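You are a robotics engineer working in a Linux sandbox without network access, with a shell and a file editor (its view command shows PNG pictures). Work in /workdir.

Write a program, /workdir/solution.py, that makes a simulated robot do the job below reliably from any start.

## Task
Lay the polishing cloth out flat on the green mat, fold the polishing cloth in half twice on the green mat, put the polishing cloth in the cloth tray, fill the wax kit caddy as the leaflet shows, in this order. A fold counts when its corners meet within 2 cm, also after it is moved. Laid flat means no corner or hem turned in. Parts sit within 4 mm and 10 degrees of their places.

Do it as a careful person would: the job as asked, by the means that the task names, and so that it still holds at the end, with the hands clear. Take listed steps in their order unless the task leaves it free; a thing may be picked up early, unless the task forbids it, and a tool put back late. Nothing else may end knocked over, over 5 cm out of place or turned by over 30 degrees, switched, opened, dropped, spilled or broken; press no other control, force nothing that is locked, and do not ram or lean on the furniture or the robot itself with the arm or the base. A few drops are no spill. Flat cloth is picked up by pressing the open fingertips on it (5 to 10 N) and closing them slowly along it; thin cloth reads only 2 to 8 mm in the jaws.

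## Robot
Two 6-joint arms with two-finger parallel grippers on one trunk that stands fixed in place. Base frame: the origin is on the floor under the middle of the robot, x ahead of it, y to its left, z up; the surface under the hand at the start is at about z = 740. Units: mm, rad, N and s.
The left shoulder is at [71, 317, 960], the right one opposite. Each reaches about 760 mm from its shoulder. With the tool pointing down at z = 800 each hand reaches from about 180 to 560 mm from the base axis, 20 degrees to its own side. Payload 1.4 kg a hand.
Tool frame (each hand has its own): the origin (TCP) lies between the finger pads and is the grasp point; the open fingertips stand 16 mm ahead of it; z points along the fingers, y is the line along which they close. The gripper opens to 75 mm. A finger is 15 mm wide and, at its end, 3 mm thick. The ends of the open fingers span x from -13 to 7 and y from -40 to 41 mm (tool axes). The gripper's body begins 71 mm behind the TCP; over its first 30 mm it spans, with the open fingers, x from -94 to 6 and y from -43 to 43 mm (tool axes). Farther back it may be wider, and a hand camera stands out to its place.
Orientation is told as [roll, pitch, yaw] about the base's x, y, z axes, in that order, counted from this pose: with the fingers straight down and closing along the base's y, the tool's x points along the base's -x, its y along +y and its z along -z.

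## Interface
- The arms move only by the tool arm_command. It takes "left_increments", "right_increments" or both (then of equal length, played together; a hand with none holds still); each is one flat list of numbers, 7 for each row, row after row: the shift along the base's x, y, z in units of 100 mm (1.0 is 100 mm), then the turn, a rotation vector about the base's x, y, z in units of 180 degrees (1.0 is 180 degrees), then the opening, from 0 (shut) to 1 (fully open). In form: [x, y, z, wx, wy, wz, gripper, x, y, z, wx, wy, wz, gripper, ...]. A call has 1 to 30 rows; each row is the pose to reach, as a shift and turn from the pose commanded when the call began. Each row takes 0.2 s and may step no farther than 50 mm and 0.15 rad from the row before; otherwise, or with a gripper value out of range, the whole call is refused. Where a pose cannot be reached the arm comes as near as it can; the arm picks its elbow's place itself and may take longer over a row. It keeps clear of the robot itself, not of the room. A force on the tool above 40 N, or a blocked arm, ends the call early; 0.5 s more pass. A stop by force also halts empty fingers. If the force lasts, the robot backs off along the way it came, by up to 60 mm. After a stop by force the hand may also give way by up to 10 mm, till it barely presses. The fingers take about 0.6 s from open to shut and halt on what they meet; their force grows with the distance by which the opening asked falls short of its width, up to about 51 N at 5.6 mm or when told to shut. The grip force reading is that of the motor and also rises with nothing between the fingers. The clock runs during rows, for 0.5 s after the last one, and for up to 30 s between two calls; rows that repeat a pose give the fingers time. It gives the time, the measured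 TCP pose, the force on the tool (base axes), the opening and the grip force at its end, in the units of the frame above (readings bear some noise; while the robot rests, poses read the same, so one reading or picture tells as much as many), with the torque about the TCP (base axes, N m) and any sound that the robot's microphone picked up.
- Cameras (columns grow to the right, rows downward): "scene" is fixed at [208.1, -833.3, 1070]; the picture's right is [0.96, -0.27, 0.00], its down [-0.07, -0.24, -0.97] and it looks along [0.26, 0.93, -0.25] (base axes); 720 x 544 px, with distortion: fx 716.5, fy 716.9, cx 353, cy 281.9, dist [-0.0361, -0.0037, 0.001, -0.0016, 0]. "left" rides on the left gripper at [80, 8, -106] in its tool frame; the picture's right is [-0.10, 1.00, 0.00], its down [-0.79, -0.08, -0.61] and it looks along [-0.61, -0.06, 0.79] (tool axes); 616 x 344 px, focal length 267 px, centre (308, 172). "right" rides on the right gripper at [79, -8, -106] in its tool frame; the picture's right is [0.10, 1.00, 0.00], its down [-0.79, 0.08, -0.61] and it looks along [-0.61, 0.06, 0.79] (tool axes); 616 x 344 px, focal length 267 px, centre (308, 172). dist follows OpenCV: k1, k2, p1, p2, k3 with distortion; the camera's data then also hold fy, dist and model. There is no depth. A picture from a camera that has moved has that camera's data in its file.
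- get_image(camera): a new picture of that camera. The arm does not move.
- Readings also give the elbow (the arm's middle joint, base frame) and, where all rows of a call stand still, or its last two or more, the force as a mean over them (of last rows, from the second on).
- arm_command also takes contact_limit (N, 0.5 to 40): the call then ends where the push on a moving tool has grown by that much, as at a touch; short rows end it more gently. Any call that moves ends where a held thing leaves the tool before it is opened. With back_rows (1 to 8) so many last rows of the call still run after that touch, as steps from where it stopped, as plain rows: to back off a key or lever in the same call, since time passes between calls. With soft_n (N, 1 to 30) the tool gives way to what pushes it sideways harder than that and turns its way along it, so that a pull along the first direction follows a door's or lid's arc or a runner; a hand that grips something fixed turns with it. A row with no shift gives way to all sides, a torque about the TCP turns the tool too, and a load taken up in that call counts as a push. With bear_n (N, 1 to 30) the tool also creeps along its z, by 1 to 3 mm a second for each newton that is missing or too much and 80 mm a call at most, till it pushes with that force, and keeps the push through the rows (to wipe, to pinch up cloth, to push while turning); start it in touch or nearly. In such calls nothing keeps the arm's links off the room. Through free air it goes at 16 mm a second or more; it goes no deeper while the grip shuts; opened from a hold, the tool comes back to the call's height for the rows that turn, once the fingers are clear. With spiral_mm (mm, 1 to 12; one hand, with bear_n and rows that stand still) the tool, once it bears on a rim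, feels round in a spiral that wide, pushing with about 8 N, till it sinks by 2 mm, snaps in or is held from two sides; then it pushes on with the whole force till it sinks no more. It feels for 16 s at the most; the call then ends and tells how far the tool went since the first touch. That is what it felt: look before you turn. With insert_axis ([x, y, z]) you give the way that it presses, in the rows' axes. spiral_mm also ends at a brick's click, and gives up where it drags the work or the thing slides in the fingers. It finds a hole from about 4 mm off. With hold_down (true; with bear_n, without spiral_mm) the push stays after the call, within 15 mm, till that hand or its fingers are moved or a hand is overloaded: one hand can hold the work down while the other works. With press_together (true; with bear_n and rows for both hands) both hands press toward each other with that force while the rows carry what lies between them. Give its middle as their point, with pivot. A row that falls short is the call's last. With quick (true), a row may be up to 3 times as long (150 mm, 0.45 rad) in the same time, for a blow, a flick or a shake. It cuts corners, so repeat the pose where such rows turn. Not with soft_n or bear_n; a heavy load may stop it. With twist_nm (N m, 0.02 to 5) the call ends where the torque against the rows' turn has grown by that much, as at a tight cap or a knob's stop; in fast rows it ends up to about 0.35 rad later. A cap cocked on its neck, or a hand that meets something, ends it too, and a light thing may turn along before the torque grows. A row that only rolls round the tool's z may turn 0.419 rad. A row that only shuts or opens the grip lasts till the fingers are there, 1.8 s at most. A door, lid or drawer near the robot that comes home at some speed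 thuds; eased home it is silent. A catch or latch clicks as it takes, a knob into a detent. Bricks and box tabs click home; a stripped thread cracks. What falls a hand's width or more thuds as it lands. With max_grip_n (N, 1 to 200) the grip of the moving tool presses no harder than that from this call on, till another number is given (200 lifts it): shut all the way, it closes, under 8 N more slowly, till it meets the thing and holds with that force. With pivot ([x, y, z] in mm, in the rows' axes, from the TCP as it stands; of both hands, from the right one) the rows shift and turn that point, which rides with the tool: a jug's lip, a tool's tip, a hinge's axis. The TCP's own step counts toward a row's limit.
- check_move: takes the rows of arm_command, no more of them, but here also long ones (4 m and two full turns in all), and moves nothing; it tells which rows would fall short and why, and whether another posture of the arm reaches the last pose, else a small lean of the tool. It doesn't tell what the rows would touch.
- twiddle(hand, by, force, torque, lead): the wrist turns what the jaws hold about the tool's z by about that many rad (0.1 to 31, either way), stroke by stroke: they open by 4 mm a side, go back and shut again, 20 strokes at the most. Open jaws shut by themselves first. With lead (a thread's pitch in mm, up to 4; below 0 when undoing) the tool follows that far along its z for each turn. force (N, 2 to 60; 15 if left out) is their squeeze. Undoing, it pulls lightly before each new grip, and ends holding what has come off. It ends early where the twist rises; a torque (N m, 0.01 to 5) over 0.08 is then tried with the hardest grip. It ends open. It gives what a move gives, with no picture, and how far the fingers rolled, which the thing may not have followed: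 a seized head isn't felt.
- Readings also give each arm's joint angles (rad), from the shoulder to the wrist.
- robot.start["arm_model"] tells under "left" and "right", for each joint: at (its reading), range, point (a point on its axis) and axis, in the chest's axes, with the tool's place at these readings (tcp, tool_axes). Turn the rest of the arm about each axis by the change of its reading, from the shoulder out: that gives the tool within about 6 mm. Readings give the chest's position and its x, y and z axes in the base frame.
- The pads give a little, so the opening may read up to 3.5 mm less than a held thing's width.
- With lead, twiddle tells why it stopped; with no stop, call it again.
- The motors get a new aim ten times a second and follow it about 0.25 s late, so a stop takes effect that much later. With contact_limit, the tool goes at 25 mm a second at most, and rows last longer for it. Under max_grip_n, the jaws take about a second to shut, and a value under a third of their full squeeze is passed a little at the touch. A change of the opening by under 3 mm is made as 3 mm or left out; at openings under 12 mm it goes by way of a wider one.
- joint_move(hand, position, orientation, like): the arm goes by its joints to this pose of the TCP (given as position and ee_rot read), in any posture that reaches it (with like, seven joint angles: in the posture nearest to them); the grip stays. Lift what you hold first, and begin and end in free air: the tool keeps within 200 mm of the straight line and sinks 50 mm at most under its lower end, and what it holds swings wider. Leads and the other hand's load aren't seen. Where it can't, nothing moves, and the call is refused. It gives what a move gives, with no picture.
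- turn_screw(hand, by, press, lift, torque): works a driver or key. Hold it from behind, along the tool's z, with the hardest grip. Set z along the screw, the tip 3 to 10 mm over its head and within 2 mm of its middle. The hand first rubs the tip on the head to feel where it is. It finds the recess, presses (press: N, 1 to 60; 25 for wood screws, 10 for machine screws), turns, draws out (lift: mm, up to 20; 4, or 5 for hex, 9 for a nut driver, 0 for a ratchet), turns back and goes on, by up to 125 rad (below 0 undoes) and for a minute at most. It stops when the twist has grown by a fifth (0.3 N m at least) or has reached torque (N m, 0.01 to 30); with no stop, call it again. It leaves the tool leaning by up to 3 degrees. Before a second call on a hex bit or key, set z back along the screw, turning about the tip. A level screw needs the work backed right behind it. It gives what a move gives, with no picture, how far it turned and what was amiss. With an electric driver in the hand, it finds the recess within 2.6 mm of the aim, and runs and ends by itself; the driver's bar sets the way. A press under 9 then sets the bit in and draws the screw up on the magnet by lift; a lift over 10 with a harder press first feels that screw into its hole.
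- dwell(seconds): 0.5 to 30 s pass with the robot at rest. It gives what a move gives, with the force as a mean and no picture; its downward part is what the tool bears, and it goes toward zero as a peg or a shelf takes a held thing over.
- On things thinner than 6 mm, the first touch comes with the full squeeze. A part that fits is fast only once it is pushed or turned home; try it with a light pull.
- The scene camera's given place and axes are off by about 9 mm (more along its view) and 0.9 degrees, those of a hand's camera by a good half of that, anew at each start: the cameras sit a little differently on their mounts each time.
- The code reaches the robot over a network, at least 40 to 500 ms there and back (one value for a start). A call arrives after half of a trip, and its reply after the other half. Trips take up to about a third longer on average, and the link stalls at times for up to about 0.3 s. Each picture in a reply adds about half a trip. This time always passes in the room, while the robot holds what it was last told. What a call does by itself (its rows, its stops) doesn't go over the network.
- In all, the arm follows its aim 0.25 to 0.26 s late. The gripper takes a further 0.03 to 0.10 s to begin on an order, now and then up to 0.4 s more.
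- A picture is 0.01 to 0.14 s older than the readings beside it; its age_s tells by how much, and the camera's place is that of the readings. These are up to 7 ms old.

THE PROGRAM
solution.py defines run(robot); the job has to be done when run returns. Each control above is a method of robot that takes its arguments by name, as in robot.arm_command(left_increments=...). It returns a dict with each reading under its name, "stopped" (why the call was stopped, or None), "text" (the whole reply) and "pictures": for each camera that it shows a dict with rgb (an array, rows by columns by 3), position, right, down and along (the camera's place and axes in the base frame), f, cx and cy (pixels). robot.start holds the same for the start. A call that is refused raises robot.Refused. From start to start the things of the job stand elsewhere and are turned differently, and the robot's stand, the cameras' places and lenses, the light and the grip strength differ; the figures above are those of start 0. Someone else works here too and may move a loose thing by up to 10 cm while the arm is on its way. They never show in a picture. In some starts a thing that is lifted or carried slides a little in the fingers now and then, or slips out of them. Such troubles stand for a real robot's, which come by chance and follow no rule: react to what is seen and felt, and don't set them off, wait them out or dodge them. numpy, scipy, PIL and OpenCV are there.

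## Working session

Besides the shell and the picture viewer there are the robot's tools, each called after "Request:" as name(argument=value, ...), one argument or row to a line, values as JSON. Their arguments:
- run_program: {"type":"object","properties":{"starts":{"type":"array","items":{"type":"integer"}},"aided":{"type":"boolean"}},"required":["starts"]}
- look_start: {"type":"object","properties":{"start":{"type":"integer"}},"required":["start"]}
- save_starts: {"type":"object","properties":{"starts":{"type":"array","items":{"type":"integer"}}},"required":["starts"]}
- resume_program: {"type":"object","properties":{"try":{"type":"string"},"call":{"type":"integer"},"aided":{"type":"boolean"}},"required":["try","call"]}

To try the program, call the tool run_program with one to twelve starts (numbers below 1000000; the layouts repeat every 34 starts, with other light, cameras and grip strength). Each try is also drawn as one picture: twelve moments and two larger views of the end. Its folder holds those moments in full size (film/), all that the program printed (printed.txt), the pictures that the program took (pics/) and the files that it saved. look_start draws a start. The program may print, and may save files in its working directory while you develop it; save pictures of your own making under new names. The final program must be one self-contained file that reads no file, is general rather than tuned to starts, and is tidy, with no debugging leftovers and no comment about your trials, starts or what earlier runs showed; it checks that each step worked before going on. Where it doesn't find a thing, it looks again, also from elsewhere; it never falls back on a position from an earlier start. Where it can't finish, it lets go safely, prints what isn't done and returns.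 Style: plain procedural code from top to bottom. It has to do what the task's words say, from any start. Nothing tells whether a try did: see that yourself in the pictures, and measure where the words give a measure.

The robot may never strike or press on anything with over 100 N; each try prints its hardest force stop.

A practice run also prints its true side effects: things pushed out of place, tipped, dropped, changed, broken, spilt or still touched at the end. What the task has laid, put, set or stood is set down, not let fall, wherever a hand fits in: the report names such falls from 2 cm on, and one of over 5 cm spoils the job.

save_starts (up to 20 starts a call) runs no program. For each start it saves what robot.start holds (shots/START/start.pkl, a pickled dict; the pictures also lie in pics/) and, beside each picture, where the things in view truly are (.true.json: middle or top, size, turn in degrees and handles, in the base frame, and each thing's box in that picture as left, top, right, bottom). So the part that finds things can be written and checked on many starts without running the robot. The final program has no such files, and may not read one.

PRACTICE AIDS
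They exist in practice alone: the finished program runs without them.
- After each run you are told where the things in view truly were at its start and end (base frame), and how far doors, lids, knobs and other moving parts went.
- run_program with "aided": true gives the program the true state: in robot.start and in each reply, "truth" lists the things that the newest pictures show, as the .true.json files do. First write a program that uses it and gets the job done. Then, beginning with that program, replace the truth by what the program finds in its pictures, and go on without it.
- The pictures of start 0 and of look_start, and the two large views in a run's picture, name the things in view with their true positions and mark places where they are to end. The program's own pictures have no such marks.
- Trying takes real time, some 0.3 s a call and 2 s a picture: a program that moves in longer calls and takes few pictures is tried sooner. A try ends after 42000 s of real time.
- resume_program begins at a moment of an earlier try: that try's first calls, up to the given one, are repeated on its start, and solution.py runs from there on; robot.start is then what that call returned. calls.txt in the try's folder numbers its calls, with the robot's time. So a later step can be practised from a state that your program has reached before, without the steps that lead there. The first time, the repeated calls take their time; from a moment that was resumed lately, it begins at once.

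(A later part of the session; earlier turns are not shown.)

```bash
cd /workdir; cat src/p1_model.py src/p2_motion.py
```

```text
"""Spread, fold and stow the polishing cloth, then fill the wax kit caddy.

Lengths are in mm and angles in rad, in the base frame. Poses are true poses: the errors of
the arms and of the hand cameras are estimated from the mat, the caddy and the fingertips.
"""
import itertools
import pickle, time  #DEV

import cv2
import numpy as np
from scipy.ndimage import gaussian_filter1d, maximum_filter1d, minimum_filter1d
from scipy.optimize import least_squares
from scipy.spatial.transform import Rotation

DEG = np.pi / 180
UP = np.array([0.0, 0.0, 1.0])
HANDS = ("left", "right")
OTHER = {"left": "right", "right": "left"}

# The robot.
SHOULDER = {"left": np.array([60.0, 300.0, 960.0]), "right": np.array([60.0, -300.0, 960.0])}
UPPER_ARM, FOREARM, FOREARM_BEND = 264.0, np.hypot(245, 60), np.arctan2(60, 245)
WRIST_TO_TCP = np.array([44.0, 0.0, 166.3])
TOOL_DOWN = np.diag([-1.0, 1.0, -1.0])
JOINT_LOW = np.array([-2.5, -1.536, 0.035, -1.536, -1.536, -2.059])
JOINT_HIGH = np.array([2.5, 2.059, 3.054, 1.536, 1.536, 2.059])
LINK_MASS = np.array([0.15, 1.47, 0.98, 0.47, 0.4, 0.7])
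STIFFNESS = np.array([80.0, 80, 80, 10, 10, 10])
FRICTION_LAG = np.array([0.22, 0.42, 0.55, 0.40, 0.45, 0.40]) * DEG
GEAR_PLAY = np.array([0.15, 0.04, 0.02, 0.02, 0.07, 0.05]) * DEG
EXTRA_TILTS = np.arange(-60, 96, 2.5) * DEG
FULL_OPENING = 75.0
TIP_AHEAD = 16.0
# A finger from its tip on: z in the tool frame, x of its curved back, its thickness.
FINGER_PROFILE = np.array([[16, -6.5, 3], [5, -15, 4.6], [-5, -22.3, 6.5], [-12, -26, 8.2], [-26, -36, 14],
                           [-40, -49, 20], [-52, -66, 23], [-63, -94, 24]])

# Errors of one arm: joint offsets, sag per N m, play under gravity, shift and lean of its
# foot, shift and turn of its camera. Both arms, the mat and the caddy share one estimate.
OFFSET, SAG, PLAY = slice(0, 6), slice(6, 12), slice(12, 18)
SHIFT, LEAN, CAMERA_SHIFT, CAMERA_TURN = slice(18, 21), slice(21, 24), slice(24, 27), slice(27, 30)
ERROR_MEAN = np.r_[np.zeros(6), np.array([0, .03, .1, .2, 0, 0, 0, 0, 0, .1, .1, .35]) * DEG, np.zeros(12)]
ERROR_SPREAD = np.r_[np.array([.7, 1, 1.5, 2, 2, 2.5, 0, .1, .15, .4, .3, 0, 0, .05, .08, .2, .15, .3]) * DEG,
                     7, 3, 3, .3 * DEG, .6 * DEG, 0, 3.5, 3.5, 3.5, np.full(3, .45 * DEG)]
SLOTS = {"left": slice(0, 30), "right": slice(30, 60), "mat": slice(60, 63), "caddy": slice(63, 66)}

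# The things of the job.
TABLE_Z, MAT_Z = 740.0, 743.0
MAT_HALF = np.array([180.0, 210.0])
SHORT, LONG, DIAGONAL = 300.0, 360.0, 469.0
PINCH_PUSH, BRUSH_PUSH, RIDGE_OPENING, WIDE_RIDGE = 8.0, 6.0, 48.0, 56.0
TIP_INSET, FLAP, EDGE = 30.0, 14.0, 11.0

state = {}


class GiveUp(Exception):
    """The job cannot be carried on."""


def log(*words):  #DEV
    with np.printoptions(precision=1, suppress=True, linewidth=200), open("log.txt", "a") as f:  #DEV
        print("%6.1f %5d" % (state["reading"]["time_s"], time.time() - state["t0"]), *words, file=f)  #DEV


# ---------------------------------------------------------------- geometry

def turn(axis, angle):
    """Rotation matrices about the x (0), y (1) or z (2) axis."""
    angle = np.asarray(angle, float)
    matrix = np.zeros(angle.shape + (3, 3))
    i, j = (axis + 1) % 3, (axis + 2) % 3
    matrix[..., axis, axis] = 1
    matrix[..., i, i] = matrix[..., j, j] = np.cos(angle)
    matrix[..., j, i] = np.sin(angle)
    matrix[..., i, j] = -np.sin(angle)
    return matrix


def spun(vector):
    return Rotation.from_rotvec(vector).as_matrix()


def turn_between(first, second):
    return Rotation.from_matrix(second @ first.T).as_rotvec()


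def apply(matrix, vector):
    return np.einsum("...ij,...j->...i", matrix, vector)


def length(vector):
    return np.linalg.norm(vector, axis=-1)


def unit(vector):
    vector = np.asarray(vector, float)
    return vector / (length(vector)[..., None] + 1e-9)


def bearing(vector):
    return np.arctan2(vector[..., 1], vector[..., 0])


def heading(angle):
    return np.stack([np.cos(angle), np.sin(angle)], -1)


def wrapped(angle):
    return (angle + np.pi) % (2 * np.pi) - np.pi


def across(vector):
    return np.stack([-vector[..., 1], vector[..., 0]], -1)


def at_height(xy, z):
    xy = np.asarray(xy, float)[..., :2]
    return np.concatenate([xy, np.broadcast_to(np.asarray(z, float)[..., None], xy.shape[:-1] + (1,))], -1)


def combinations(*choices):
    """One flat array for each argument, together holding every combination."""
    return [grid.ravel() for grid in np.meshgrid(*choices, indexing="ij")]


def tool_turn(yaw, tilt=0.0, side=0.0, spin=0.0):
    """Tool axes: fingers down and facing yaw, then tilted forward, to the side, and spun."""
    return turn(2, yaw) @ turn(1, -np.asarray(tilt)) @ turn(0, side) @ turn(2, spin) @ TOOL_DOWN


# ---------------------------------------------------------------- arm model

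def chain(hand, q):
    """Joint places, joint axes, TCP and tool axes of a flawless arm."""
    frame = turn(2, q[..., 0])
    place = SHOULDER[hand] + np.zeros(q.shape[:-1] + (3,))
    places, axes = [place], [frame[..., 2]]
    steps = (((20, 0, 0), 1, 0), ((0, 0, UPPER_ARM), 1, np.pi / 2), ((245, 0, 60), 1, np.pi / 2),
             ((0, 0, -74), 0, 0), ((0, 0, 0), 2, 0))
    for joint, (link, axis, zero) in enumerate(steps, 1):
        place = place + frame @ np.array(link, float)
        frame = frame @ turn(axis, q[..., joint] - zero)
        places.append(place)
        axes.append(frame[..., axis])
    frame = frame @ TOOL_DOWN
    return np.stack(places, -2), np.stack(axes, -2), place + frame @ WRIST_TO_TCP, frame


def solve_chain(hand, position, axes):
    """Joint angles of a flawless arm; not a number where the pose is too far."""
    wrist = position - axes @ WRIST_TO_TCP - SHOULDER[hand]
    swing = bearing(wrist)
    rest = turn(2, -swing) @ axes @ TOOL_DOWN
    pitch = np.arctan2(rest[..., 0, 2], rest[..., 2, 2])
    out = length(wrist[..., :2]) - 20 + 74 * np.sin(pitch)
    up = wrist[..., 2] + 74 * np.cos(pitch)
    span = np.hypot(out, up)
    with np.errstate(invalid="ignore"):
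        shoulder = np.arctan2(out, up) - np.arccos((UPPER_ARM ** 2 + span ** 2 - FOREARM ** 2) / (2 * UPPER_ARM * span))
        elbow = np.arccos((span ** 2 - UPPER_ARM ** 2 - FOREARM ** 2) / (2 * UPPER_ARM * FOREARM)) + FOREARM_BEND
    return np.stack([swing, shoulder, elbow, pitch - shoulder - elbow + np.pi,
                     -np.arcsin(np.clip(rest[..., 1, 2], -1, 1)), np.arctan2(rest[..., 1, 0], rest[..., 1, 1])], -1)


def gravity_torque(hand, q):
    places, axes, _, tool = chain(hand, q)
    centres = (places + np.concatenate([places[..., 1:, :], places[..., 5:, :]], -2)) / 2
    centres[..., 5, :] += tool @ np.array([5.0, 0.0, 70.0])
    weight = 9.81e-3 * LINK_MASS[:, None]
    moment = np.flip(np.cumsum(np.flip(weight * centres, -2), -2), -2) - np.cumsum(weight[::-1], 0)[::-1] * places
    return np.sum(np.cross(UP, moment) * axes, -1)


def yielding(hand, q, force):
    """How far the motors' aims lie beyond q when the fingertips push with this force."""
    places, axes, position, tool = chain(hand, q)
    tips = position + TIP_AHEAD * tool[..., 2]
    return 1e-3 * np.cross(axes, tips[..., None, :] - places) @ force / STIFFNESS


def errors_of(name):
    return state["estimate"][SLOTS[name]]


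def joint_error(hand, q):
    errors, torque = errors_of(hand), gravity_torque(hand, q)
    return errors[OFFSET] + errors[SAG] * torque + errors[PLAY] * np.tanh(torque / 0.05)


def true_pose(hand, q, sense=0.0):
    """Where the tool is when the motors read q; sense is the way that each joint last went."""
    errors = errors_of(hand)
    _, _, position, axes = chain(hand, q + joint_error(hand, q) - GEAR_PLAY * sense)
    lean = spun(errors[LEAN])
    return SHOULDER[hand] + errors[SHIFT] + (position - SHOULDER[hand]) @ lean.T, lean @ axes


def motor_angles(hand, position, axes):
    errors = errors_of(hand)
    lean = spun(errors[LEAN])
    q = solve_chain(hand, SHOULDER[hand] + (position - SHOULDER[hand] - errors[SHIFT]) @ lean, lean.T @ axes)
    return q - joint_error(hand, q - errors[OFFSET])


def slack(q):
    """How far the joints are from their ends and the arm from being stretched; below 0 is out of reach."""
    ends = np.minimum(q - JOINT_LOW, JOINT_HIGH - q).min(-1) - 0.035
    return np.nan_to_num(np.minimum(ends, (q[..., 2] - FOREARM_BEND - 0.3) / 2), nan=-1.0)


def camera_pose(hand, position, axes):
    errors, (place, turned) = errors_of(hand), state["mount"][hand]
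    return position + axes @ (place + errors[CAMERA_SHIFT]), axes @ spun(errors[CAMERA_TURN]) @ turned


def read_angles(hand):
    angles, sign = state["reading"][hand + "_joint angles"], 1 if hand == "left" else -1
    return np.array([-sign * angles[0], angles[1], angles[3], angles[4], sign * (angles[5] - np.pi / 2), sign * angles[6]])


def read_sense(hand):
    return np.tanh((state["aim"][hand] - read_angles(hand)) / 0.004)


def tool_pose(hand):
    return true_pose(hand, read_angles(hand), read_sense(hand))


def jaw_width(hand):
    return state["reading"][hand + "_grip_width"]


def wake(robot):
    """Take over the start readings; nothing is known yet of the room."""
    state.clear()
    state.update(robot=robot, reading=robot.start, aim={}, goal={}, sense={}, push={}, grip={}, mount={}, lens={},
                 holding={}, parts={}, fixtures={})
    state["t0"], state["pictures"] = time.time(), []  #DEV
    state["estimate"] = np.r_[ERROR_MEAN, ERROR_MEAN, np.zeros(6)]
    state["doubt"] = np.diag(np.r_[ERROR_SPREAD, ERROR_SPREAD, np.zeros(6)] ** 2)
    for hand in HANDS:
        q, picture = read_angles(hand), robot.start["pictures"][hand]
        _, _, position, axes = chain(hand, q)
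        state["aim"][hand], state["goal"][hand], state["sense"][hand], state["push"][hand] = q, q, np.zeros(6), np.zeros(3)
        state["grip"][hand] = jaw_width(hand)
        state["mount"][hand] = (axes.T @ (picture["position"] - position), axes.T @ given_axes(picture))
        state["lens"][hand] = (picture["f"], np.array([picture["cx"], picture["cy"]]), picture["rgb"].shape[1::-1])


def given_axes(picture):
    return Rotation.from_matrix(np.array([picture["right"], picture["down"], picture["along"]]).T).as_matrix()


# ---------------------------------------------------------------- clearance

def hand_points(opening):
    """Points on the fingers, the gripper's body and the camera's stick, in the tool frame."""
    points = []
    for z, back, thick in FINGER_PROFILE:
        for x, side in itertools.product(np.linspace(6, back, 2 + int(6 - back) // 22), (-1, 1)):
            points += [(x, side * opening / 2, z), (x, side * (opening / 2 + thick * (1 - (6 - x) / 170)), z)]
    points += itertools.product((-94, -69, -44, -19, 6), (-47, -24, 0, 24, 47), (-71, -98))
    points += [(x, 0, -112) for x in (20, 40, 60)]
    points += itertools.product((70, 102), (-19, 19), (-98, -128))
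    return np.array(points, float)


def arm_balls(hand, q):
    """Centres and radii of balls that cover the wrist and the two long links."""
    places, _, position, axes = chain(hand, q + errors_of(hand)[OFFSET])
    shoulder, elbow, knuckle, wrist = (places[..., k, :] for k in (1, 2, 3, 4))
    centres = [wrist + axes[..., 2] * 40, wrist, (wrist + knuckle) / 2, knuckle]
    centres += [elbow + (knuckle - elbow) * k / 4 for k in range(4)] + [(shoulder + elbow) / 2]
    return np.stack(centres, -2) + errors_of(hand)[SHIFT], np.array([36, 52, 52, 42, 45, 40, 40, 40, 45.0])


def box_distance(points, box):
    centre, axes, half = box
    beyond = np.abs((points - centre) @ axes) - half
    return length(np.maximum(beyond, 0)) + np.minimum(beyond.max(-1), 0)


def post_distance(points, xy, radius, top):
    out, up = length(points[..., :2] - xy) - radius, points[..., 2] - top
    return np.hypot(np.maximum(out, 0), np.maximum(up, 0)) + np.minimum(np.maximum(out, up), 0)


def room_distance(points, ignore=()):
    """Distance from points to the nearest thing that stands on the table or belongs to the robot's trunk."""
    nearest = box_distance(points, (np.array([-20.0, 0, 875]), np.eye(3), np.array([150.0, 400, 45])))
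    nearest = np.minimum(nearest, box_distance(points, (np.array([0.0, 0, 840]), np.eye(3), np.array([170.0, 170, 80]))))
    nearest = np.minimum(nearest, post_distance(points, np.array([-40.0, 0]), 60, 1700))
    for name, box in state["fixtures"].items():
        if name not in ignore:
            nearest = np.minimum(nearest, box_distance(points, box))
    for name, part in state["parts"].items():
        if name not in ignore:
            for radius, height in part["shape"]:
                nearest = np.minimum(nearest, post_distance(points, part["xy"], radius, part["foot"] + height))
    return nearest


def clearance(hand, q, opening, ignore=(), other=None):
    """Least gap between an arm at q and the room or the other arm; the fingertips may touch the table."""
    position, axes = true_pose(hand, q)
    model = hand_points(opening)
    points = position[..., None, :] + model @ np.swapaxes(axes, -1, -2)
    centres, radii = arm_balls(hand, q)
    gap = np.minimum(room_distance(points, ignore).min(-1), (room_distance(centres[..., :8, :], ignore) - radii[:8]).min(-1))
    gap = np.minimum(gap, points[..., model[:, 2] < -30, 2].min(-1) - TABLE_Z)
    if "arm" not in ignore:
        other = state["goal"][OTHER[hand]] if other is None else other
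        gap = np.minimum(gap, arms_gap(hand, q, other))
    return np.nan_to_num(gap, nan=-99.0)


def padded_balls(hand, q):
    """Centres and radii of balls that cover an arm and its hand, with the margin that the robot keeps by itself."""
    pairs = np.array([[0, 12, -2, 22], [-15, 18, -30, 30], [-48, 20, -56, 34], [-10, 20, -58, 32], [-72, 22, -85, 38], [-22, 22, -85, 38]], float)
    hand_balls = np.vstack([pairs, pairs * (1, -1, 1, 1), [[45, 0, -112, 23], [86, 0, -112, 36]]])
    centres, radii = arm_balls(hand, q)
    position, axes = true_pose(hand, q)
    return (np.concatenate([centres, position[..., None, :] + hand_balls[:, :3] @ np.swapaxes(axes, -1, -2)], -2),
            np.r_[radii + (15, 19, 19, 22, 33, 22, 22, 22, 25), hand_balls[:, 3]])


def arms_gap(hand, q, other):
    """Least gap between this arm at q and the other one at its angles."""
    (mine, my_radii), (theirs, their_radii) = padded_balls(hand, q), padded_balls(OTHER[hand], other)
    squares = np.sum(mine ** 2, -1)[..., :, None] + np.sum(theirs ** 2, -1)[..., None, :] - 2 * mine @ np.swapaxes(theirs, -1, -2)
    return (np.sqrt(np.abs(squares)) - my_radii[:, None] - their_radii).min((-1, -2))


# ---------------------------------------------------------------- motion

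def goal_pose(hand):
    return true_pose(hand, state["goal"][hand])


def straight(first, second, count):
    """Poses on the line from one pose to another, without the first."""
    share = np.arange(1, count + 1)[:, None] / count
    return first[0] + share * (second[0] - first[0]), spun(share * turn_between(first[1], second[1])) @ first[1]
< truncated lines 345-366 >
...len(rows) for rows in paths.values()] + [np.size(grip) for grip in grips.values()])
    tracks, pieces = {}, np.ones(count, int)
    for hand in set(paths) | set(grips):
        rows, grip = np.reshape(paths.get(hand, state["goal"][hand]), (-1, 6)), np.atleast_1d(grips.get(hand, state["grip"][hand]))
        if np.isnan(rows).any():
            raise GiveUp("a pose is out of reach")
        aims = motor_aims(hand, prolonged(rows, count), np.outer(prolonged(np.atleast_1d(push), count), np.r_[drag, -1]))
        tracks[hand] = aims, prolonged(grip, count)
        fine = row_effort(hand, between(aims, np.arange(4 * count + 1) / 4), 46.0, 0.138).reshape(count, 4)
        pieces = np.maximum(pieces, np.ceil(4 * fine.max(1)).astype(int))
    marks = np.concatenate([row + np.arange(1, number + 1) / number for row, number in enumerate(pieces)])
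    for begin in range(0, len(marks), 30):
        increments = {}
        for hand, (aims, grip) in tracks.items():
            chunk = marks[begin:begin + 30]
            increments[hand + "_increments"] = to_increments(hand, between(aims, chunk), grip[np.ceil(chunk - 1e-9).astype(int) - 1])
        try:
            reading = state["reading"] = state["robot"].arm_command(**increments, **options)
        except state["robot"].Refused:
            reading = dict(state["reading"], stopped="refused")
        state.setdefault("calls", []).append(({hand: state["aim"][hand].copy() for hand in HANDS}, {k: v for k, v in reading.items() if k not in ("pictures", "text")}, options))  #DEV
        for hand in tracks:  #DEV
            log(" ", hand, len(increments[hand + "_increments"]) // 7, "rows to", goal_pose(hand)[0], "off", tool_pose(hand)[0] - goal_pose(hand)[0], "F", reading[hand + "_force"], "w", jaw_width(hand), reading["stopped"] or "", [(k, v) for k, v in reading.items() if not k.startswith(("left_", "right_", "chest", "time", "text", "pictures", "stopped", "truth", "left joints", "right joints", "stops so far"))] or "")  #DEV
        if reading["stopped"] or any("out of reach" in key for key in reading):
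            log("  TEXT", reading["stopped"], [line for line in reading["text"].splitlines() if not line.startswith(("left_", "right_", "chest", "time", "left joints", "right joints"))])  #DEV
            state["stopped"] = str(reading["stopped"])
            for hand in tracks:
                command_afresh(hand)
            return False
    return True


def command_afresh(hand):
    """After a call that ended early, command the pose at which the arm stands, or one a little higher."""
    reading, q = state["reading"], read_angles(hand)
    _, _, position, axes = chain(hand, q)
    for rise in (0.0, 10.0, 25.0):
        try:
            state["reading"] = state["robot"].joint_move(hand=hand, position=(position + rise * UP).tolist(),
                                                         orientation=reading[hand + "_ee_rot"], like=reading[hand + "_joint angles"])
        except state["robot"].Refused as e:
            log("  TEXT afresh", e)  #DEV
            continue
        q = solve_chain(hand, position + rise * UP, axes)
        break
    state["goal"][hand] = state["aim"][hand] = read_angles(hand) if np.isnan(q).any() else q
    state["sense"][hand], state["push"][hand] = np.zeros(6), np.zeros(3)


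def between(rows, marks):
    return np.stack([np.interp(marks, np.arange(len(rows)), column) for column in rows.T], -1)


def prolonged(rows, count):
    return rows[np.minimum(np.arange(count), len(rows) - 1)]


def row_effort(hand, rows, step, swing):
    """The steps from row to row, as shares of the longest allowed shift or turn."""
    _, _, positions, axes = chain(hand, rows)
    turns = Rotation.from_matrix(axes[1:] @ np.swapaxes(axes[:-1], 1, 2)).magnitude()
    return np.maximum(length(np.diff(positions, axis=0)) / step, turns / swing)


def motor_aims(hand, rows, pushes):
    """The aims for the motors, from the present one on: each joint is led by as much as friction and the push hold it back."""
    aims = [state["aim"][hand]]
    for q, push in zip(rows, pushes):
        changed = np.any(q != state["goal"][hand]) or np.any(push != state["push"][hand])
        state["sense"][hand] = np.clip(state["sense"][hand] + (q - state["goal"][hand]) / 0.003, -1, 1)
        state["goal"][hand], state["push"][hand] = q, push
        aims.append(q + FRICTION_LAG * state["sense"][hand] + yielding(hand, q, push) if changed else aims[-1])
    return np.array(aims)


def to_increments(hand, aims, grips):
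    _, _, origin, origin_axes = chain(hand, state["aim"][hand])
    _, _, positions, axes = chain(hand, aims)
    state["aim"][hand], state["grip"][hand] = aims[-1], grips[-1]
    rows = np.c_[(positions - origin) / 100, turn_between(origin_axes, axes) / np.pi, np.clip(np.divide(grips, FULL_OPENING), 0, 1)]
    return rows.ravel().tolist()


def slide(hand, position, axes=None, step=25.0, grip=None, **options):
    """Move the tool on a straight line."""
    axes = goal_pose(hand)[1] if axes is None else axes
    rows = line_rows(hand, state["goal"][hand], np.asarray(position, float), axes, step)
    return play({hand: rows}, None if grip is None else {hand: grip}, **options)


def settle(hands, within=1.5, tries=2):
    """Push the joints that friction has left short of their goal."""
    for _ in range(tries):
        increments = {}
        for hand in hands:
            if length(tool_pose(hand)[0] - goal_pose(hand)[0]) > within:
                q, aim = read_angles(hand), state["aim"][hand]
                missing = state["goal"][hand] + GEAR_PLAY * read_sense(hand) - q
                way = np.sign(missing)
                pushed = q + missing + way * np.maximum(FRICTION_LAG * 0.8, way * (aim - q))
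                pushed = np.where(np.abs(missing) > 0.1 * DEG, pushed, aim)
                pushed = state["goal"][hand] + np.clip(pushed - state["goal"][hand], -2 * DEG, 2 * DEG)
                increments[hand + "_increments"] = to_increments(hand, pushed[None], [state["grip"][hand]])
        if not increments:
            return
        state["reading"] = state["robot"].arm_command(**increments)
        log("  settle", [tool_pose(hand)[0] - goal_pose(hand)[0] for hand in hands])  #DEV


def raised(hand, q, rise, retreat):
    """The posture that holds the tool higher and nearer, tilted outward as far as the wrist needs; or None."""
    position, axes = true_pose(hand, q)
    outward = np.array([np.cos(q[0]), np.sin(q[0]), 0.0])
    tilt, back = combinations(np.arange(0, 70, 6) * DEG, np.array([0.0, 25, 50, -25]))
    options = motor_angles(hand, position + rise * UP - (back[:, None] + retreat) * outward, spun(tilt[:, None] * np.cross(outward, UP)) @ axes)
    cost = np.where(slack(options) > 0.01, tilt + np.abs(back) / 60, np.inf)
    return options[np.argmin(cost)] if np.isfinite(cost.min()) else None


def route(hand, end, opening, ignore=(), step=42.0, load=None):
    """Rows to a posture that keep clear of the room: direct if possible, else over the top."""
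    start = state["goal"][hand]

    def gaps(rows):
        gap = clearance(hand, rows, opening, ignore)
        position, axes = true_pose(hand, rows)
        gap = np.minimum(gap, position[:, 2] - MAT_Z)
        if load is not None:
            points = position[:, None] + load @ np.swapaxes(axes, 1, 2)
            gap = np.minimum(gap, np.minimum(room_distance(points, ignore), points[..., 2] - TABLE_Z).min(-1))
        return gap

    first, last = gaps(np.array([start, end]))
    best, best_score = None, -np.inf
    for away, toward in sorted(itertools.product(((0, 0), (50, 0), (110, 0), (30, 65), (180, 0)), repeat=2), key=np.sum):
        stops = [start, raised(hand, start, *away) if any(away) else start, raised(hand, end, *toward) if any(toward) else end, end]
        if any(stop is None for stop in stops):
            continue
        legs = [(a, b) for a, b in zip(stops, stops[1:]) if a is not b]
        fine = np.vstack([joint_rows(hand, a, b, 14.0) for a, b in legs])
        way = np.cumsum(length(np.diff(true_pose(hand, np.vstack([start, fine]))[0], axis=0)))
        wanted = np.minimum(25, np.minimum(first - 2 + 0.2 * way, last - 2 + 0.2 * (way[-1] - way)))
        score = (gaps(fine) - wanted).min()
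        if score > best_score:
            best, best_score = legs, score
        if score >= 0:
            break
    if best_score < -15:
        return None
    return np.vstack([joint_rows(hand, a, b, step) for a, b in best])


def leaning(hand, position, axes):
    """Tilt, side tilt and spin of the tool, counted from the way that the arm reaches; the spin within the wrist's range."""
    rest = turn(2, -bearing(position - SHOULDER[hand])) @ axes @ TOOL_DOWN
    return np.stack([-np.arctan2(rest[..., 0, 2], rest[..., 2, 2]), -np.arcsin(rest[..., 1, 2]),
                     np.clip(np.arctan2(rest[..., 1, 0], rest[..., 1, 1]), -1.85, 1.85)], -1)


def tilted_postures(hand, positions, leanings, ignore=()):
    """For each position the postures with that leaning and any further tilt, and what each of them costs."""
    tilt, side, spin = leanings.T[..., None]
    options = motor_angles(hand, positions[:, None], tool_turn(bearing(positions - SHOULDER[hand])[:, None], tilt + EXTRA_TILTS, side, spin))
    usable = (slack(options) > 0) & (np.abs(tilt + EXTRA_TILTS) < 40 * DEG + (positions[:, 2:] - MAT_Z - 20) / 200)
    gap = np.zeros(usable.shape)
    gap[usable] = clearance(hand, options[usable], 10.0, ("arm", *ignore))
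    return options, np.where(gap > 0, EXTRA_TILTS ** 2 + (np.maximum(20 - gap, 0) / 10) ** 2, np.inf)


def carry_rows(hand, positions, axes, ignore=()):
    """Rows that take the TCP through the positions and end with these axes, tilted outward as far as the arm needs.

    A position that cannot be held is drawn toward the middle of the arm's range.
    """
    leanings = np.linspace(leaning(hand, *goal_pose(hand)), leaning(hand, positions[-1], axes), len(positions) + 1)[1:]
    options, cost = tilted_postures(hand, positions, leanings, ignore)
    for _ in range(20):
        beyond = ~np.isfinite(cost.min(1))
        if not beyond.any():
            break
        log("BEYOND", hand, positions[beyond].round().tolist())  #DEV
        easy = SHOULDER[hand] + at_height(380 * unit((positions - SHOULDER[hand])[:, :2]), -60)
        positions = positions + 8 * beyond[:, None] * unit(easy - positions)
        options[beyond], cost[beyond] = tilted_postures(hand, positions[beyond], leanings[beyond], ignore)
    else:
        raise GiveUp("the %s hand cannot carry the cloth that way" % hand)
    cost[-1] *= 20
    jump = 16 * (EXTRA_TILTS[:, None] - EXTRA_TILTS) ** 2
    total, came_from = 16 * EXTRA_TILTS ** 2 + cost[0], []
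    for row_cost in cost[1:]:
        came_from.append(np.argmin(total + jump, 1))
        total = np.min(total + jump, 1) + row_cost
    chosen = [int(np.argmin(total))]
    for links in came_from[::-1]:
        chosen.append(links[chosen[-1]])
    return options[np.arange(len(positions)), chosen[::-1]]


def parted(paths, ignore):
    """Both arms' rows with the tools leant so that the arms keep a gap; the TCPs go the same way."""
    poses = {hand: true_pose(hand, rows) for hand, rows in paths.items()}
    blend = np.maximum(1 - np.abs(np.linspace(0, 5, len(paths["left"]) + 1)[1:, None] - np.arange(1, 6)), 0)
    best, random = np.zeros((2, 5, 3)), np.random.default_rng(0)
    for spread in np.geomspace(0.25, 0.04, 30):
        trials = best + spread * random.normal(size=(24, 2, 5, 3)) * (random.random((24, 2, 5, 1)) < 0.35)
        trials[0] = best
        rows, cost = {}, 0.0
        for hand, lean in zip(HANDS, np.moveaxis(blend @ trials, 1, 0)):
            rows[hand] = motor_angles(hand, poses[hand][0], spun(lean.reshape(-1, 3)).reshape(lean.shape + (3,)) @ poses[hand][1])
            cost = cost + length(lean) ** 2 + 1000 * np.maximum(-slack(rows[hand]), 0)
            cost = cost + (np.maximum(12 - clearance(hand, rows[hand], 10.0, ("arm", *ignore)), 0) / 7) ** 2
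        cost = cost + (np.maximum(18 - arms_gap("left", rows["left"], rows["right"]), 0) / 7) ** 2
        chosen = np.argmin(np.nan_to_num(cost.sum(1), nan=np.inf))
        best = trials[chosen]
    return {hand: rows[hand][chosen] for hand in HANDS}


def carry(ways, step, axes=None, ignore=()):
    """Take one hand or both along their points, in step with each other, and on again if a slip ends the call."""
    ways = {hand: np.vstack([goal_pose(hand)[0], way]) for hand, way in ways.items()}
    legs = np.max([length(np.diff(way, axis=0)) for way in ways.values()], 0)
    along = np.r_[0, np.cumsum(legs + 1e-6)]
    marks = np.linspace(0, along[-1], int(np.ceil(along[-1] / step)) + 1)[1:]
    courses = {hand: (np.stack([np.interp(marks, along, column) for column in way.T], -1), axes[hand] if axes else goal_pose(hand)[1])
               for hand, way in ways.items()}
    paths = {hand: carry_rows(hand, *course, ignore) for hand, course in courses.items()}
    if len(paths) == 2 and arms_gap("left", paths["left"], paths["right"]).min() < 12:
        paths = parted(paths, ignore)
    if len(paths) == 2:  #DEV
        log("GAP", int(arms_gap("left", paths["left"], paths["right"]).min()))  #DEV
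    for _ in range(3):
        if play(paths):
            return True
        if "left the tool" not in state["stopped"]:
            break
        reached = np.argmin(sum(length(rows - state["goal"][hand]) for hand, rows in paths.items()))
        paths = {hand: rows[reached:] for hand, rows in paths.items()}
    return False


def within_reach(points, axes, way, most=240):
    """The least shift along a way after which each hand can hold its point, with a little to spare; or None."""
    for shift in sorted(np.arange(-most, most + 1, 10.0), key=abs):
        for hand, point in points.items():
            positions = point + np.outer([shift - 6, shift + 6], at_height(way, 0))
            if not np.isfinite(tilted_postures(hand, positions, leaning(hand, positions, axes[hand]))[1].min(1)).all():
                break
        else:
            return shift
    return None


def travel(hand, end, grip=None, ignore=(), step=42.0, load=None):
    """Go to a posture through free air. Tells whether the arm got there."""
    opening = state["grip"][hand] if grip is None else grip
    for _ in range(2):
        rows = route(hand, end, max(opening, jaw_width(hand)), ignore, step, load)
        if rows is not None and play({hand: rows}, {hand: opening}):
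            return True
        if OTHER[hand] not in state["holding"]:
            park(OTHER[hand])
    return False


def park(hand):
    """Fold an arm away, high up on its own side."""
    sign = 1 if hand == "left" else -1
    q = np.array([sign * 0.75, -0.15, 1.65, 1.35, 0.0, 0.0])
    if np.abs(state["goal"][hand] - q).max() > 0.05:
        rows = route(hand, q, jaw_width(hand))
        if rows is not None:
            play({hand: rows})
```

```bash
cd /workdir; cat src/p6_fold.py src/p4_cloth_sight.py
```

```text
# ---------------------------------------------------------------- folding and stowing the cloth

def frame_of(outline, near=None):
    """The middle of a nearly oblong outline, and its axis that lies nearest to a way or to the mat's x."""
    corners = fit_rectangle(outline)
    sides = unit(np.roll(corners, -1, 0) - corners)
    return corners.mean(0), sides[np.argmax(sides @ (mat_way(0) if near is None else near))]


def border(outline, point, way):
    """Where a ray from a point inside leaves the outline."""
    along, aside = (outline - point) @ way, np.abs((outline - point) @ across(way))
    return point + way * np.mean(along[np.argsort(aside + 1000 * (along < 0))[:10]])


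def edge_shift(hand, point, inward):
    """How far inward from a point the hand's own camera sees the cloth begin."""
    view, steps = look(hand), np.arange(-22, 22, 0.5)
    view["tag"] = "edge"  #DEV
    points = at_height(point + steps[:, None] * inward + np.arange(-24, 25, 6)[:, None, None] * across(inward), MAT_Z + 1)
    colours = sample(view["soft"], project(view, points))
    shift = np.median(steps[np.argmax(colours[..., 0] > 1.3 * colours[..., 1], 1)])
    log("EDGE", hand, shift)  #DEV
    return shift if shift > steps[0] else 0.0


def shifted(plan, shift):
    return dict(plan, place=plan["place"] + at_height(shift, 0))


def edge_options(hand, edge, inward, bite, rise, changes, later=()):
    """Grips that close across an edge, with the outer fingertip on the mat and the inner one higher by rise."""
    lean = spun(rise / RIDGE_OPENING * at_height(-across(inward), 0))
    plans = pinch_options(hand, edge + (bite - RIDGE_OPENING / 2) * inward, bearing(inward), changes, later)
    plans = [dict(plan, axes=lean @ plan["axes"], place=plan["place"] + TIP_AHEAD * (plan["axes"] - lean @ plan["axes"])[:, 2] + (rise / 2 - 2) * UP)
             for plan in plans]
    plans = [dict(plan, q=motor_angles(hand, plan["place"], plan["axes"])) for plan in plans]
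    return [plan for plan in plans if slack(plan["q"]) > 0.01 and slack(motor_angles(hand, plan["place"] + 45 * UP, plan["axes"])) > 0.01]


def crosswise_pair(hem, crease, drag, holders=HANDS):
    """Pinches at both ends of a folded strip's short middle line, after one hand has dragged it by the crease; or None."""
    inward, pairs = unit(crease - hem), []
    closing = bearing(inward) + np.pi / 2
    for holder in holders:
        firsts = pinch_options(holder, crease - 6 * inward, closing, np.zeros(1), opening=WIDE_RIDGE)
        firsts = {round(plan["yaw"], 3): plan for plan in firsts[::-1]}
        dragged = [dict(plan, first=firsts[round(plan["yaw"], 3)], cost=plan["cost"] + firsts[round(plan["yaw"], 3)]["cost"] / 2)
                   for plan in pinch_options(holder, crease + (drag - 6) * inward, closing, np.zeros(1), opening=20.0) if round(plan["yaw"], 3) in firsts]
        pair = dragged and best_pair({holder: dragged, OTHER[holder]: pinch_options(OTHER[holder], hem + (drag + 18) * inward, closing, leeway(7.5), opening=WIDE_RIDGE, alone=True)}, 200)
        if pair:
            pairs.append(dict(pair, holder=holder))
    return min(pairs, key=lambda pair: pair["cost"], default=None)


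def forward(way):
    """A way or its opposite, whichever leads away from the robot."""
    return way * np.sign(way[0])


def strip_place():
    """The middle of the once folded cloth, and the way across it, at which both hands can best work on it."""
    best = (np.inf, None, None)
    for degrees, sign, x in itertools.product((52, 128, 40, 140, 64, 116, 26, 154), (-1, 1), (0, 20, -20, 40)):
        way = mat_way(sign * degrees * DEG)
        room = MAT_HALF + 3 - np.abs(way) * SHORT / 4 - np.abs(across(way)) * LONG / 2
        for y in np.linspace(-room[1], room[1], 1 + int(room[1] // 16)):
            middle, cost = from_local("mat", (x, y)), max(abs(x) - room[0], 0) / 30
            laying = {hand: pinch_options(hand, middle + (SHORT / 4 - 15) * way + side * (LONG / 2 - 16) * across(forward(way)), bearing(way), leeway(15))
                      for hand, side in zip(HANDS, (1, -1)) if cost + 1 < best[0]}
            if not (laying and all(laying.values())):
                continue
            shifts = [within_reach({hand: at_height(plans[0]["point"] - behind * way, MAT_Z + height) for hand, plans in laying.items()},
                                   {hand: plans[0]["axes"] for hand, plans in laying.items()}, way, most)
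                      for behind, height, most in ((235, 170, 60), (120, 90, 20), (65, 46, 20))]
            if None in shifts:
                continue
            cost += 0.4 * sum(plans[0]["cost"] for plans in laying.values()) + np.abs(shifts).sum() / 60
            pair = cost + 0.8 < best[0] and crosswise_pair(middle - SHORT / 4 * way, middle + SHORT / 4 * way, 55.0)
            if pair and cost + pair["cost"] < best[0]:
                best = (cost + pair["cost"], middle, way)
    if best[1] is None:
        raise GiveUp("there is no place to fold the cloth")
    log("ACT strip", best[0])  #DEV
    return best[1:]


def topple(way):
    """Open the hands and stroke their ridges over, so that the crease lies flat."""
    hands = list(state["holding"])
    rows = {hand: motor_angles(hand, goal_pose(hand)[0] + at_height(np.outer([4, 8, 12, 22, 32], way), [0, 1, 2, 4, 7]), goal_pose(hand)[1]) for hand in hands}
    if min(min(slack(q).min(), clearance(hand, q, 30.0, ("arm",)).min()) for hand, q in rows.items()) > 0:
        play(rows, {hand: np.array([8.0, 16, 24]) for hand in hands})


def fold_lengthwise(outline, place, way):
    """Pinch both ends of the long middle line, so that the halves hang side by side, and lay them down at a place."""
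    middle, ahead = frame_of(outline)
    turning, options, ends = wrapped(bearing(forward(way)) - bearing(ahead)), {}, {}
    for hand, sign in zip(HANDS, (1, -1)):
        inside = middle + sign * (LONG / 2 - 28) * across(ahead)
        point = (border(outline, inside, ahead) + border(outline, inside, -ahead)) / 2
        point = border(outline, point, sign * across(ahead)) - sign * 16 * across(ahead)
        ends[hand] = place + (SHORT / 4 - 20) * way + sign * (LONG / 2 - 14) * across(forward(way))
        options[hand] = pinch_options(hand, point, bearing(ahead), leeway(15), [(ends[hand], turning)], 46.0)
    pair = best_pair(options)
    if pair is None:
        return False
    axes = {hand: tool_turn(plan["yaw"] + turning) for hand, plan in pair["plans"].items()}
    log("ACT fold", pair["cost"], to_local("mat", place), bearing(way) / DEG)  #DEV
    held = pinch(pair["plans"], within=2.2) and lift_and_lay(laying_stops(ends, axes, way, SHORT / 2 - 22, 115, ((67, 30), (9, 26), (0, 5))), axes)
    if held:
        topple(way)
    let_go(opening=24.0)
    return held


def second_lay(plans, inward, span, holder):
    """Where and which way the hands can best lay down the twice folded cloth: their last places and axes, and the way."""
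    best = (np.inf,)
    for degrees, x, y in itertools.product(np.arange(-165, 181, 15), (0, -35, 35, -70, 70), (0, -35, 35, -70, 70, 105)):
        way = mat_way(degrees * DEG)
        end = from_local("mat", (x, y)) + 85 * way
        line = across(way) * np.sign(across(way) @ inward)
        turning = wrapped(bearing(line) - bearing(inward))
        corners = end + np.array([[20, 75], [20, -75], [-160, 75], [-160, -75], [-230, 60], [-230, -60]]) @ [way, line]
        cost = 0.3 * abs(turning) + 0.5 * wrapped((degrees + 90) * DEG) ** 2 + length((x, y)) / 300
        if np.any(np.abs(to_local("mat", corners)) > MAT_HALF - np.array([3, 3, 3, 3, -10, -10])[:, None]) or cost > best[0]:
            continue
        ends = {holder: end + span / 2 * line, OTHER[holder]: end - span / 2 * line}
        axes, q = {hand: tool_turn(plan["yaw"] + turning, plan["tilt"]) for hand, plan in plans.items()}, {}
        for hand in HANDS:
            points = at_height(ends[hand] - np.outer([-5, 120, 245], way), MAT_Z + TIP_AHEAD + np.array([5, 89, 175]))
            options, costs = tilted_postures(hand, points, leaning(hand, points, axes[hand]))
            q[hand], cost = options[np.arange(3), np.argmin(costs, 1)], cost + costs.min(1) @ (1, 0.3, 0.3)
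        cost += np.nan_to_num(np.maximum(22 - arms_gap("left", q["left"], q["right"]), 0)) @ (1, 0.5, 0.5) / 50
        if cost < best[0]:
            best = (cost, ends, axes, way)
    if len(best) == 1:
        raise GiveUp("there is no place to lay down the folded cloth")
    log("ACT lay2", best[0], to_local("mat", sum(best[1].values()) / 2), bearing(best[3]) / DEG)  #DEV
    return best[1:]


def fold_crosswise(outline, way):
    """Pinch both ends of the strip's short middle line, hang it, and lay it down sideways.

    Dragged by its crease the strip buckles along that line, so that both layers stand up at the hems.
    """
    middle, inward = frame_of(outline, way)
    middle = (border(outline, middle - 40 * inward, across(inward)) + border(outline, middle - 40 * inward, -across(inward))) / 2
    hem, crease = border(outline, middle, -inward), border(outline, middle, inward)
    pair = crosswise_pair(hem, crease, state["stages"][0][1]) or crosswise_pair(hem, crease, 30.0)
    if pair is None:
        return False
    holder, outer = pair["holder"], OTHER[pair["holder"]]
    log("ACT fold2", holder, pair["cost"], [(hand[0], int(plan["change"] / DEG), int(plan["yaw"] / DEG), int(plan["tilt"] / DEG)) for hand, plan in pair["plans"].items()])  #DEV
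    park(outer)
    if not pinch({holder: pair["plans"][holder]["first"]}, 4.0, 2.5):
        return False
    cloth_truth("crease")  #DEV
    for rise, drag, bite, least in state["stages"]:
        let_go([outer], WIDE_RIDGE)
        for drag in np.arange(drag, 0, -12):
            pair = crosswise_pair(hem, crease, drag, [holder])
            if pair:
                break
        else:
            return False
        log("ACT stage", rise, drag, bite)  #DEV
        plans = pair["plans"]
        carry({holder: [plans[holder]["place"] + rise * UP]}, 9, {holder: plans[holder]["axes"]})
        cloth_truth("dragged")  #DEV
        edge = plans[holder]["point"] - np.sqrt((SHORT / 2 - 6) ** 2 - rise ** 2) * inward
        plan = shifted(plans[outer], edge + bite * inward - plans[outer]["point"])
        if not hover(outer, plan):
            return False
        plan = shifted(plan, edge_shift(outer, edge, inward) * inward)
        if pinch({outer: plan}, 8.0, 2.5) and jaw_width(outer) > least:
            break
    else:
        return False
    cloth_truth("rim")  #DEV
    log("ACT span", length(goal_pose("left")[0] - goal_pose("right")[0]), bite)  #DEV
    ends, axes, way = second_lay(plans, inward, length(goal_pose("left")[0] - goal_pose("right")[0]) + 1, holder)
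    state["fold way"] = way
    held = lift_and_lay(laying_stops(ends, axes, way, LONG / 2 - 25, 90, ((55, 32), (9, 28), (0, 9))), axes)
    if held and state["topple"]:
        topple(way)
    let_go(opening=26.0)
    return held


def towed(start, way, centre):
    """Points for a hand that tows the folded cloth from a start to lie round a centre, and the bearing of the cloth at each."""
    end = centre + 75 * unit(centre - start)
    for _ in range(4):
        share = np.linspace(0, 1, 41)[1:, None]
        points = (1 - share) ** 2 * start + 2 * share * (1 - share) * (start + 45 * way) + share ** 2 * end
        tail, ways = start - 120 * way, []
        for point in points:
            ways.append(unit(point - tail))
            tail = point - 120 * ways[-1]
        end = centre + 82 * ways[-1]
    return points, bearing(np.array(ways))


def stow(outline):
    """Take the folded cloth by its last crease and tow it over the rim into the tray, so that its layers stay together."""
    centre, hand = state["fixtures"]["tray"][0][:2], "right"
    middle, ahead = frame_of(outline, state["fold way"])
    edge = border(outline, middle, ahead)
    points, bearings = towed(edge - 10 * ahead, ahead, centre)
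    turning = wrapped(bearings[-1] - bearing(ahead))
    park(OTHER[hand])
    for bite, rise, push, shift in state["scoops"]:
        plans = edge_options(hand, edge, -ahead, bite, rise, leeway(15), [(points[-1], turning)])
        if not (plans and hover(hand, plans[0])):
            return False
        plan = dict(shifted(plans[0], -edge_shift(hand, edge, -ahead) * ahead), shift=at_height(-shift * ahead, 0 if shift else -rise / 2))
        log("ACT stow", bite, rise, turning / DEG)  #DEV
        if pinch({hand: plan}, 15.0, 4.0, push) and jaw_width(hand) > 4.5:
            break
        let_go(opening=RIDGE_OPENING)
    else:
        return False
    cloth_truth("taken")  #DEV
    run = np.r_[0, np.cumsum(length(np.diff(points, axis=0)))]
    rises = np.minimum(np.minimum(20 + 1.3 * run, state["stow lift"]), 12 + 1.1 * (run[-1] - run))
    points = at_height(points, MAT_Z + TIP_AHEAD + rises)
    axes = {hand: turn(2, turning) @ plan["axes"]}
    carry({hand: points[:22]}, 14, {hand: turn(2, wrapped(bearings[21] - bearing(ahead))) @ plan["axes"]}, ("tray",))
    cloth_truth("lifted")  #DEV
    look(hand)["tag"] = "lifted"  #DEV
    held = carry({hand: points[22:]}, 14, axes, ("tray",)) and holds()
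    cloth_truth("held")  #DEV
    look(hand)["tag"] = "held"  #DEV
    let_go(opening=26.0, ignore=("tray",))
    return held
# ---------------------------------------------------------------- seeing the cloth

def cloth_outline(views):
    """The outline of the cloth on the mat's plane, at steps of 2 mm, anticlockwise; or None."""
    cell, middle = 1.5, errors_of("mat")[:2]
    grid = table_grid(middle - (300, 480), middle + (300, 380), cell)
    points = at_height(grid, MAT_Z + 2)
    on_mat = np.all(np.abs(to_local("mat", grid)) < MAT_HALF - 4, -1)
    cloth, bare = np.zeros(on_mat.shape, bool), np.zeros(on_mat.shape, bool)
    for view in views:
        colours = sample(view["soft"], np.clip(project(view, points), -9, 9999))
        red, green, blue = np.moveaxis(colours, -1, 0)
        orange = cloth_mask(colours) | (on_mat & (red > green * 1.27) & (red > 70))
        seen = sees(view, points)
        cloth |= seen & orange
        bare |= seen & ~orange & np.where(on_mat, mat_mask(colours), (green > blue * 1.15) | (blue > red * 1.3))
    mask = cv2.morphologyEx((cloth & ~bare).astype(np.uint8), cv2.MORPH_CLOSE, np.ones((3, 3)))
    mask = cv2.morphologyEx(mask, cv2.MORPH_OPEN, np.ones((3, 3)))
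    outlines = [c for c in cv2.findContours(mask, cv2.RETR_EXTERNAL, cv2.CHAIN_APPROX_NONE)[0] if cv2.contourArea(c) * cell ** 2 > 2500]
    if not outlines:
        return None
    outline = grid[0, 0] + cell * max(outlines, key=cv2.contourArea)[::-1, 0]
    outline = gaussian_filter1d(outline, 1.0, axis=0, mode="wrap")
    closed = np.vstack([outline, outline[:1]])
    along = np.r_[0, np.cumsum(length(np.diff(closed, axis=0)))]
    return np.stack([np.interp(np.arange(0, along[-1], 2.0), along, column) for column in closed.T], -1)


def area_of(outline):
    return cv2.contourArea(outline.astype(np.float32))


def tips_of(outline):
    """The outline's peaks: place, sides, outward direction, angle, and how far the sides are from straight."""
    reach = 16
    before, after = np.roll(outline, reach, 0) - outline, np.roll(outline, -reach, 0) - outline
    angle = (bearing(before) - bearing(after)) % (2 * np.pi)
    tips = []
    for index in np.nonzero((angle < 140 * DEG) & (angle == minimum_filter1d(angle, 21, mode="wrap")))[0]:
        crooked = max(np.abs((outline[(index + way * np.arange(2, reach)) % len(outline)] - outline[index]) @ across(unit(side))).max()
                      for way, side in ((-1, before[index]), (1, after[index])))
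        sides = unit([before[index], after[index]])
        tips.append({"xy": outline[index], "sides": sides, "out": -unit(sides.sum(0)), "angle": angle[index], "crooked": crooked})
    return tips


def near_hand():
    return "left" if errors_of("mat")[1] > 20 else "right"


def outward_of(outline):
    return -across(unit(np.roll(outline, -3, 0) - np.roll(outline, 3, 0)))


def unseen_of(views, points):
    """Those points of the mat that no picture shows clearly."""
    shown = [np.all([sees(view, at_height(points + shift, MAT_Z)) for shift in ((4, 4), (4, -4), (-4, 4), (-4, -4))], 0) for view in views]
    return points[~np.any(shown, 0)]


def survey(hand, spot, radius, height):
    """Look down on the mat round a spot, and again where the cloth's border was hidden.

    Gives the outline, those of its tips that lie there in clear view, and the pictures.
    """
    points = spot + table_grid((-240, -240), (241, 241), 30).reshape(-1, 2)
    points = points[(length(points - spot) < radius) & np.all(np.abs(to_local("mat", points)) < MAT_HALF + 35, 1)]
    views, wanted, hidden = [], points, np.zeros((0, 2))
    for _ in range(4):
        views.append(look_from(hand, at_height(wanted, MAT_Z), at_height(wanted.mean(0) - (30, 0), MAT_Z + height), FULL_OPENING))
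        register_on_mat(views[-1])
        outline = cloth_outline(views)
        if outline is None:
            wanted = unseen_of(views, points)
        else:
            hidden = unseen_of(views, outline + 5 * outward_of(outline))
            wanted = hidden[length(hidden - spot) < radius][::4]
            wanted = (wanted[:, None] + [(0, 0), (35, 0), (-35, 0), (0, 35), (0, -35)]).reshape(-1, 2)
        if not len(wanted):
            break
    tips = [] if outline is None else [tip for tip in tips_of(outline)
                                       if length(tip["xy"] - spot) < radius and length(hidden - tip["xy"]).min(initial=99) > 25]
    state.setdefault("surveys", []).append([view["number"] for view in views])  #DEV
    cloth_truth("survey", (hand, OTHER[hand], "scene"))  #DEV
    log("SURVEY", len(state["surveys"]) - 1, hand, len(views), to_local("mat", spot), [(*to_local("mat", tip["xy"]).round().astype(int).tolist(), int(tip["angle"] / DEG), round(float(tip["crooked"]), 1)) for tip in tips])  #DEV
    return outline, tips, views


def survey_cloth():
    """The cloth's outline and tips, with both hands clear of it."""
    park(OTHER[near_hand()])
    outline, tips, _ = survey(near_hand(), errors_of("mat")[:2], 400, 390)
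    if outline is None:
        raise GiveUp("the cloth was not found")
    return outline, tips


def hem_trace(views, tip, side):
    """How clearly a hem runs on from a tip along its side, across the cloth that lies under it."""
    along, aside = np.arange(20, 135, 3.0)[:, None, None], np.arange(-14, 14.1, 0.7)[:, None]
    best = 0.0
    for view, way in itertools.product(views, heading(bearing(side) + np.arange(-7, 8) * DEG)):
        points = at_height(tip["xy"] + 55 * side + along * way + aside * across(way), MAT_Z + 3)
        shown = sees(view, points).all(1)
        if shown.sum() >= 20:
            shade = np.log(sample(view["soft"], project(view, points[shown])).sum(-1))
            step = shade[:, 4:] - shade[:, :-4]
            best = max(best, np.abs(np.clip(step - gaussian_filter1d(step, 5, axis=1), -0.06, 0.06).mean(0)).max())
    return best


def point_inside(outline, target, depth):
    """The point nearest to a target that lies that deep inside the outline."""
    points = np.vstack([outline - depth * outward_of(outline), target])
    depths = np.array([cv2.pointPolygonTest(outline.astype(np.float32), tuple(point), True) for point in points])
    return points[np.argmin(length(points - target) + 20 * np.maximum(depth - 1 - depths, 0))]


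def fit_rectangle(outline):
    """Corners of the least rectangle round the outline, anticlockwise and beginning with a long side."""
    corners = cv2.boxPoints(cv2.minAreaRect(outline.astype(np.float32))).astype(float)
    if (corners[2] - corners[1]) @ across(corners[1] - corners[0]) < 0:
        corners = corners[::-1]
    return np.roll(corners, int(length(corners[1] - corners[0]) < length(corners[2] - corners[1])), 0)
```

```bash
cd /workdir; for s in 0 2 4 11 13 26; do echo "=== $s"; grep -E "DONE|TROUBLE|TEXT|PINCHED|TAIL|ACT|TRUTH held" runs/021_start$s/log.txt | cut -c1-150 | awk '/DONE chain/{n++} {print} n>=1{exit}' | tail -8; done
```

```text
=== 0
 225.8  1415 TRUTH held [[-120, 59, 1], [82, -200, 1], [19, -92, 1], [51, 197, 3]] open 0.48 top 33.0 sides [328. 125. 291. 220.] diag [205. 398.]
 237.2  1501 ACT take left [-118.7   56.2]
 251.1  1611 PINCHED [('left', 0.0, 0, -57, 0)]
 256.6  1654 ACT take left [-119.9   54.5]
 270.9  1781 PINCHED [('left', 0.0, 0, -58, 0)]
 276.5  1824 ACT take left [-120.4   52.9]
 290.7  1934 PINCHED [('left', 0.0, 0, -57, 0)]
 299.5  1998 DONE chain False
=== 2
 169.0  1025 TRUTH held [[0, -23, 2], [120, 235, 9], [35, 35, 1], [-137, -107, 1]] open 0.48 top 51.0 sides [285. 217. 223. 161.] diag [ 68. 428.]
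 174.5  1088 TAIL [408]
 174.5  1088 ACT take right [-136. -106.]
 191.8  1229 PINCHED [('right', 3.0, -52, -1, -36)]
 200.4  1301 TRUTH held [[-44, -70, 1], [89, 217, 12], [18, -14, 1], [177, -191, 10]] open 0.5 top 48.0 sides [317. 242. 238. 252.] diag [ 84. 417.]
 217.4  1364 ACT take right [-41.8 -70.8]
 231.8  1448 PINCHED [('right', 2.3, 0, 63, 0)]
 242.4  1517 DONE chain False
=== 4
 141.6   838 TAIL [428, 317]
 141.6   838 ACT take left [-178.   116.3]
 156.5   961 PINCHED [('left', 2.3, 0, -39, -24)]
 165.5  1024 TRUTH held [[136, 227, 13], [51, 21, 6], [75, -223, 31], [-83, 70, 7]] open 0.48 top 38.0 sides [223. 246. 334. 270.] diag [454. 143.]
 187.7  1123 ACT take left [-81.6  71.6]
 199.2  1179   TEXT stopped in row 4 (left hand): the held thing left the tool; the commanded pose is now the measured one ['stopped in row 4 (left ha
 203.9  1212 PINCHED [('left', 2.5, 0, -62, 0)]
 213.5  1262 DONE chain False
=== 11
 121.3   634 TRUTH held [[125, 223, 41], [8, -61, 1], [-216, -61, -3], [-1, 16, 1]] open 0.44 top 52.0 sides [310. 224. 228. 246.] diag [446.  78.]
 130.0   703 TAIL [412, 315, 272]
 130.0   703 ACT take right [-214.3  -59.1]
 147.8   882 PINCHED [('right', 2.3, -45, -3, -36)]
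 156.6   968 TRUTH held [[63, 227, 30], [-36, -84, 8], [94, -185, 1], [-103, 20, 1]] open 0.49 top 43.0 sides [327. 165. 284. 267.] diag [414. 124.]
 175.0  1043 ACT take left [-102.   20.]
 192.7  1165 PINCHED [('left', 2.6, 7, -48, 0)]
 202.6  1238 DONE chain False
=== 13
  55.2   258 PINCHED [('left', 2.2, 22, -32, 0)]
  67.3   375 TRUTH held [[63, 166, 1], [-70, -83, 6], [-24, -80, 8], [8, 134, 1]] open 0.38 top 33.0 sides [282.  46. 216.  64.] diag [261. 231.]
  71.1   411 TAIL [325, 296]
  83.1   483 ACT take left [-69.  -81.1]
 100.2   625 PINCHED [('left', 2.1, 0, 251, 0)]
 107.2   679   TEXT stopped in row 29 (left hand): the held thing left the tool; the commanded pose is now the measured one ['stopped in row 29 (left 
 117.7   707 TRUTH held [[-145, -200, 1], [-95, -185, 17], [-143, -222, 2], [-117, -72, 1]] open 0.23 top 69.0 sides [ 55.  62. 152. 131.] diag [ 22. 
 120.9   714 DONE chain False
=== 26
  71.5   316 TRUTH held [[-27, 151, 7], [21, -9, 1], [119, -204, 0], [-17, -46, 1]] open 0.43 top 37.0 sides [167. 218. 208. 197.] diag [384.  53.]
  80.0   411 TAIL [390, 285]
  95.8   502 ACT take right [-27.4 151.1]
 108.6   570   TEXT stopped in row 11 (right hand): the held thing left the tool; the commanded pose is now the measured one ['stopped in row 11 (righ
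 112.7   602 PINCHED [('right', 2.2, 0, 114, 16)]
 128.9   743 TRUTH held [[126, -218, 35], [-24, 2, 1], [-233, 40, -19], [46, -7, 1]] open 0.42 top 35.0 sides [268. 213. 284. 228.] diag [445.  71.]
 137.8   848 TAIL []
 149.2   896 DONE chain False
```

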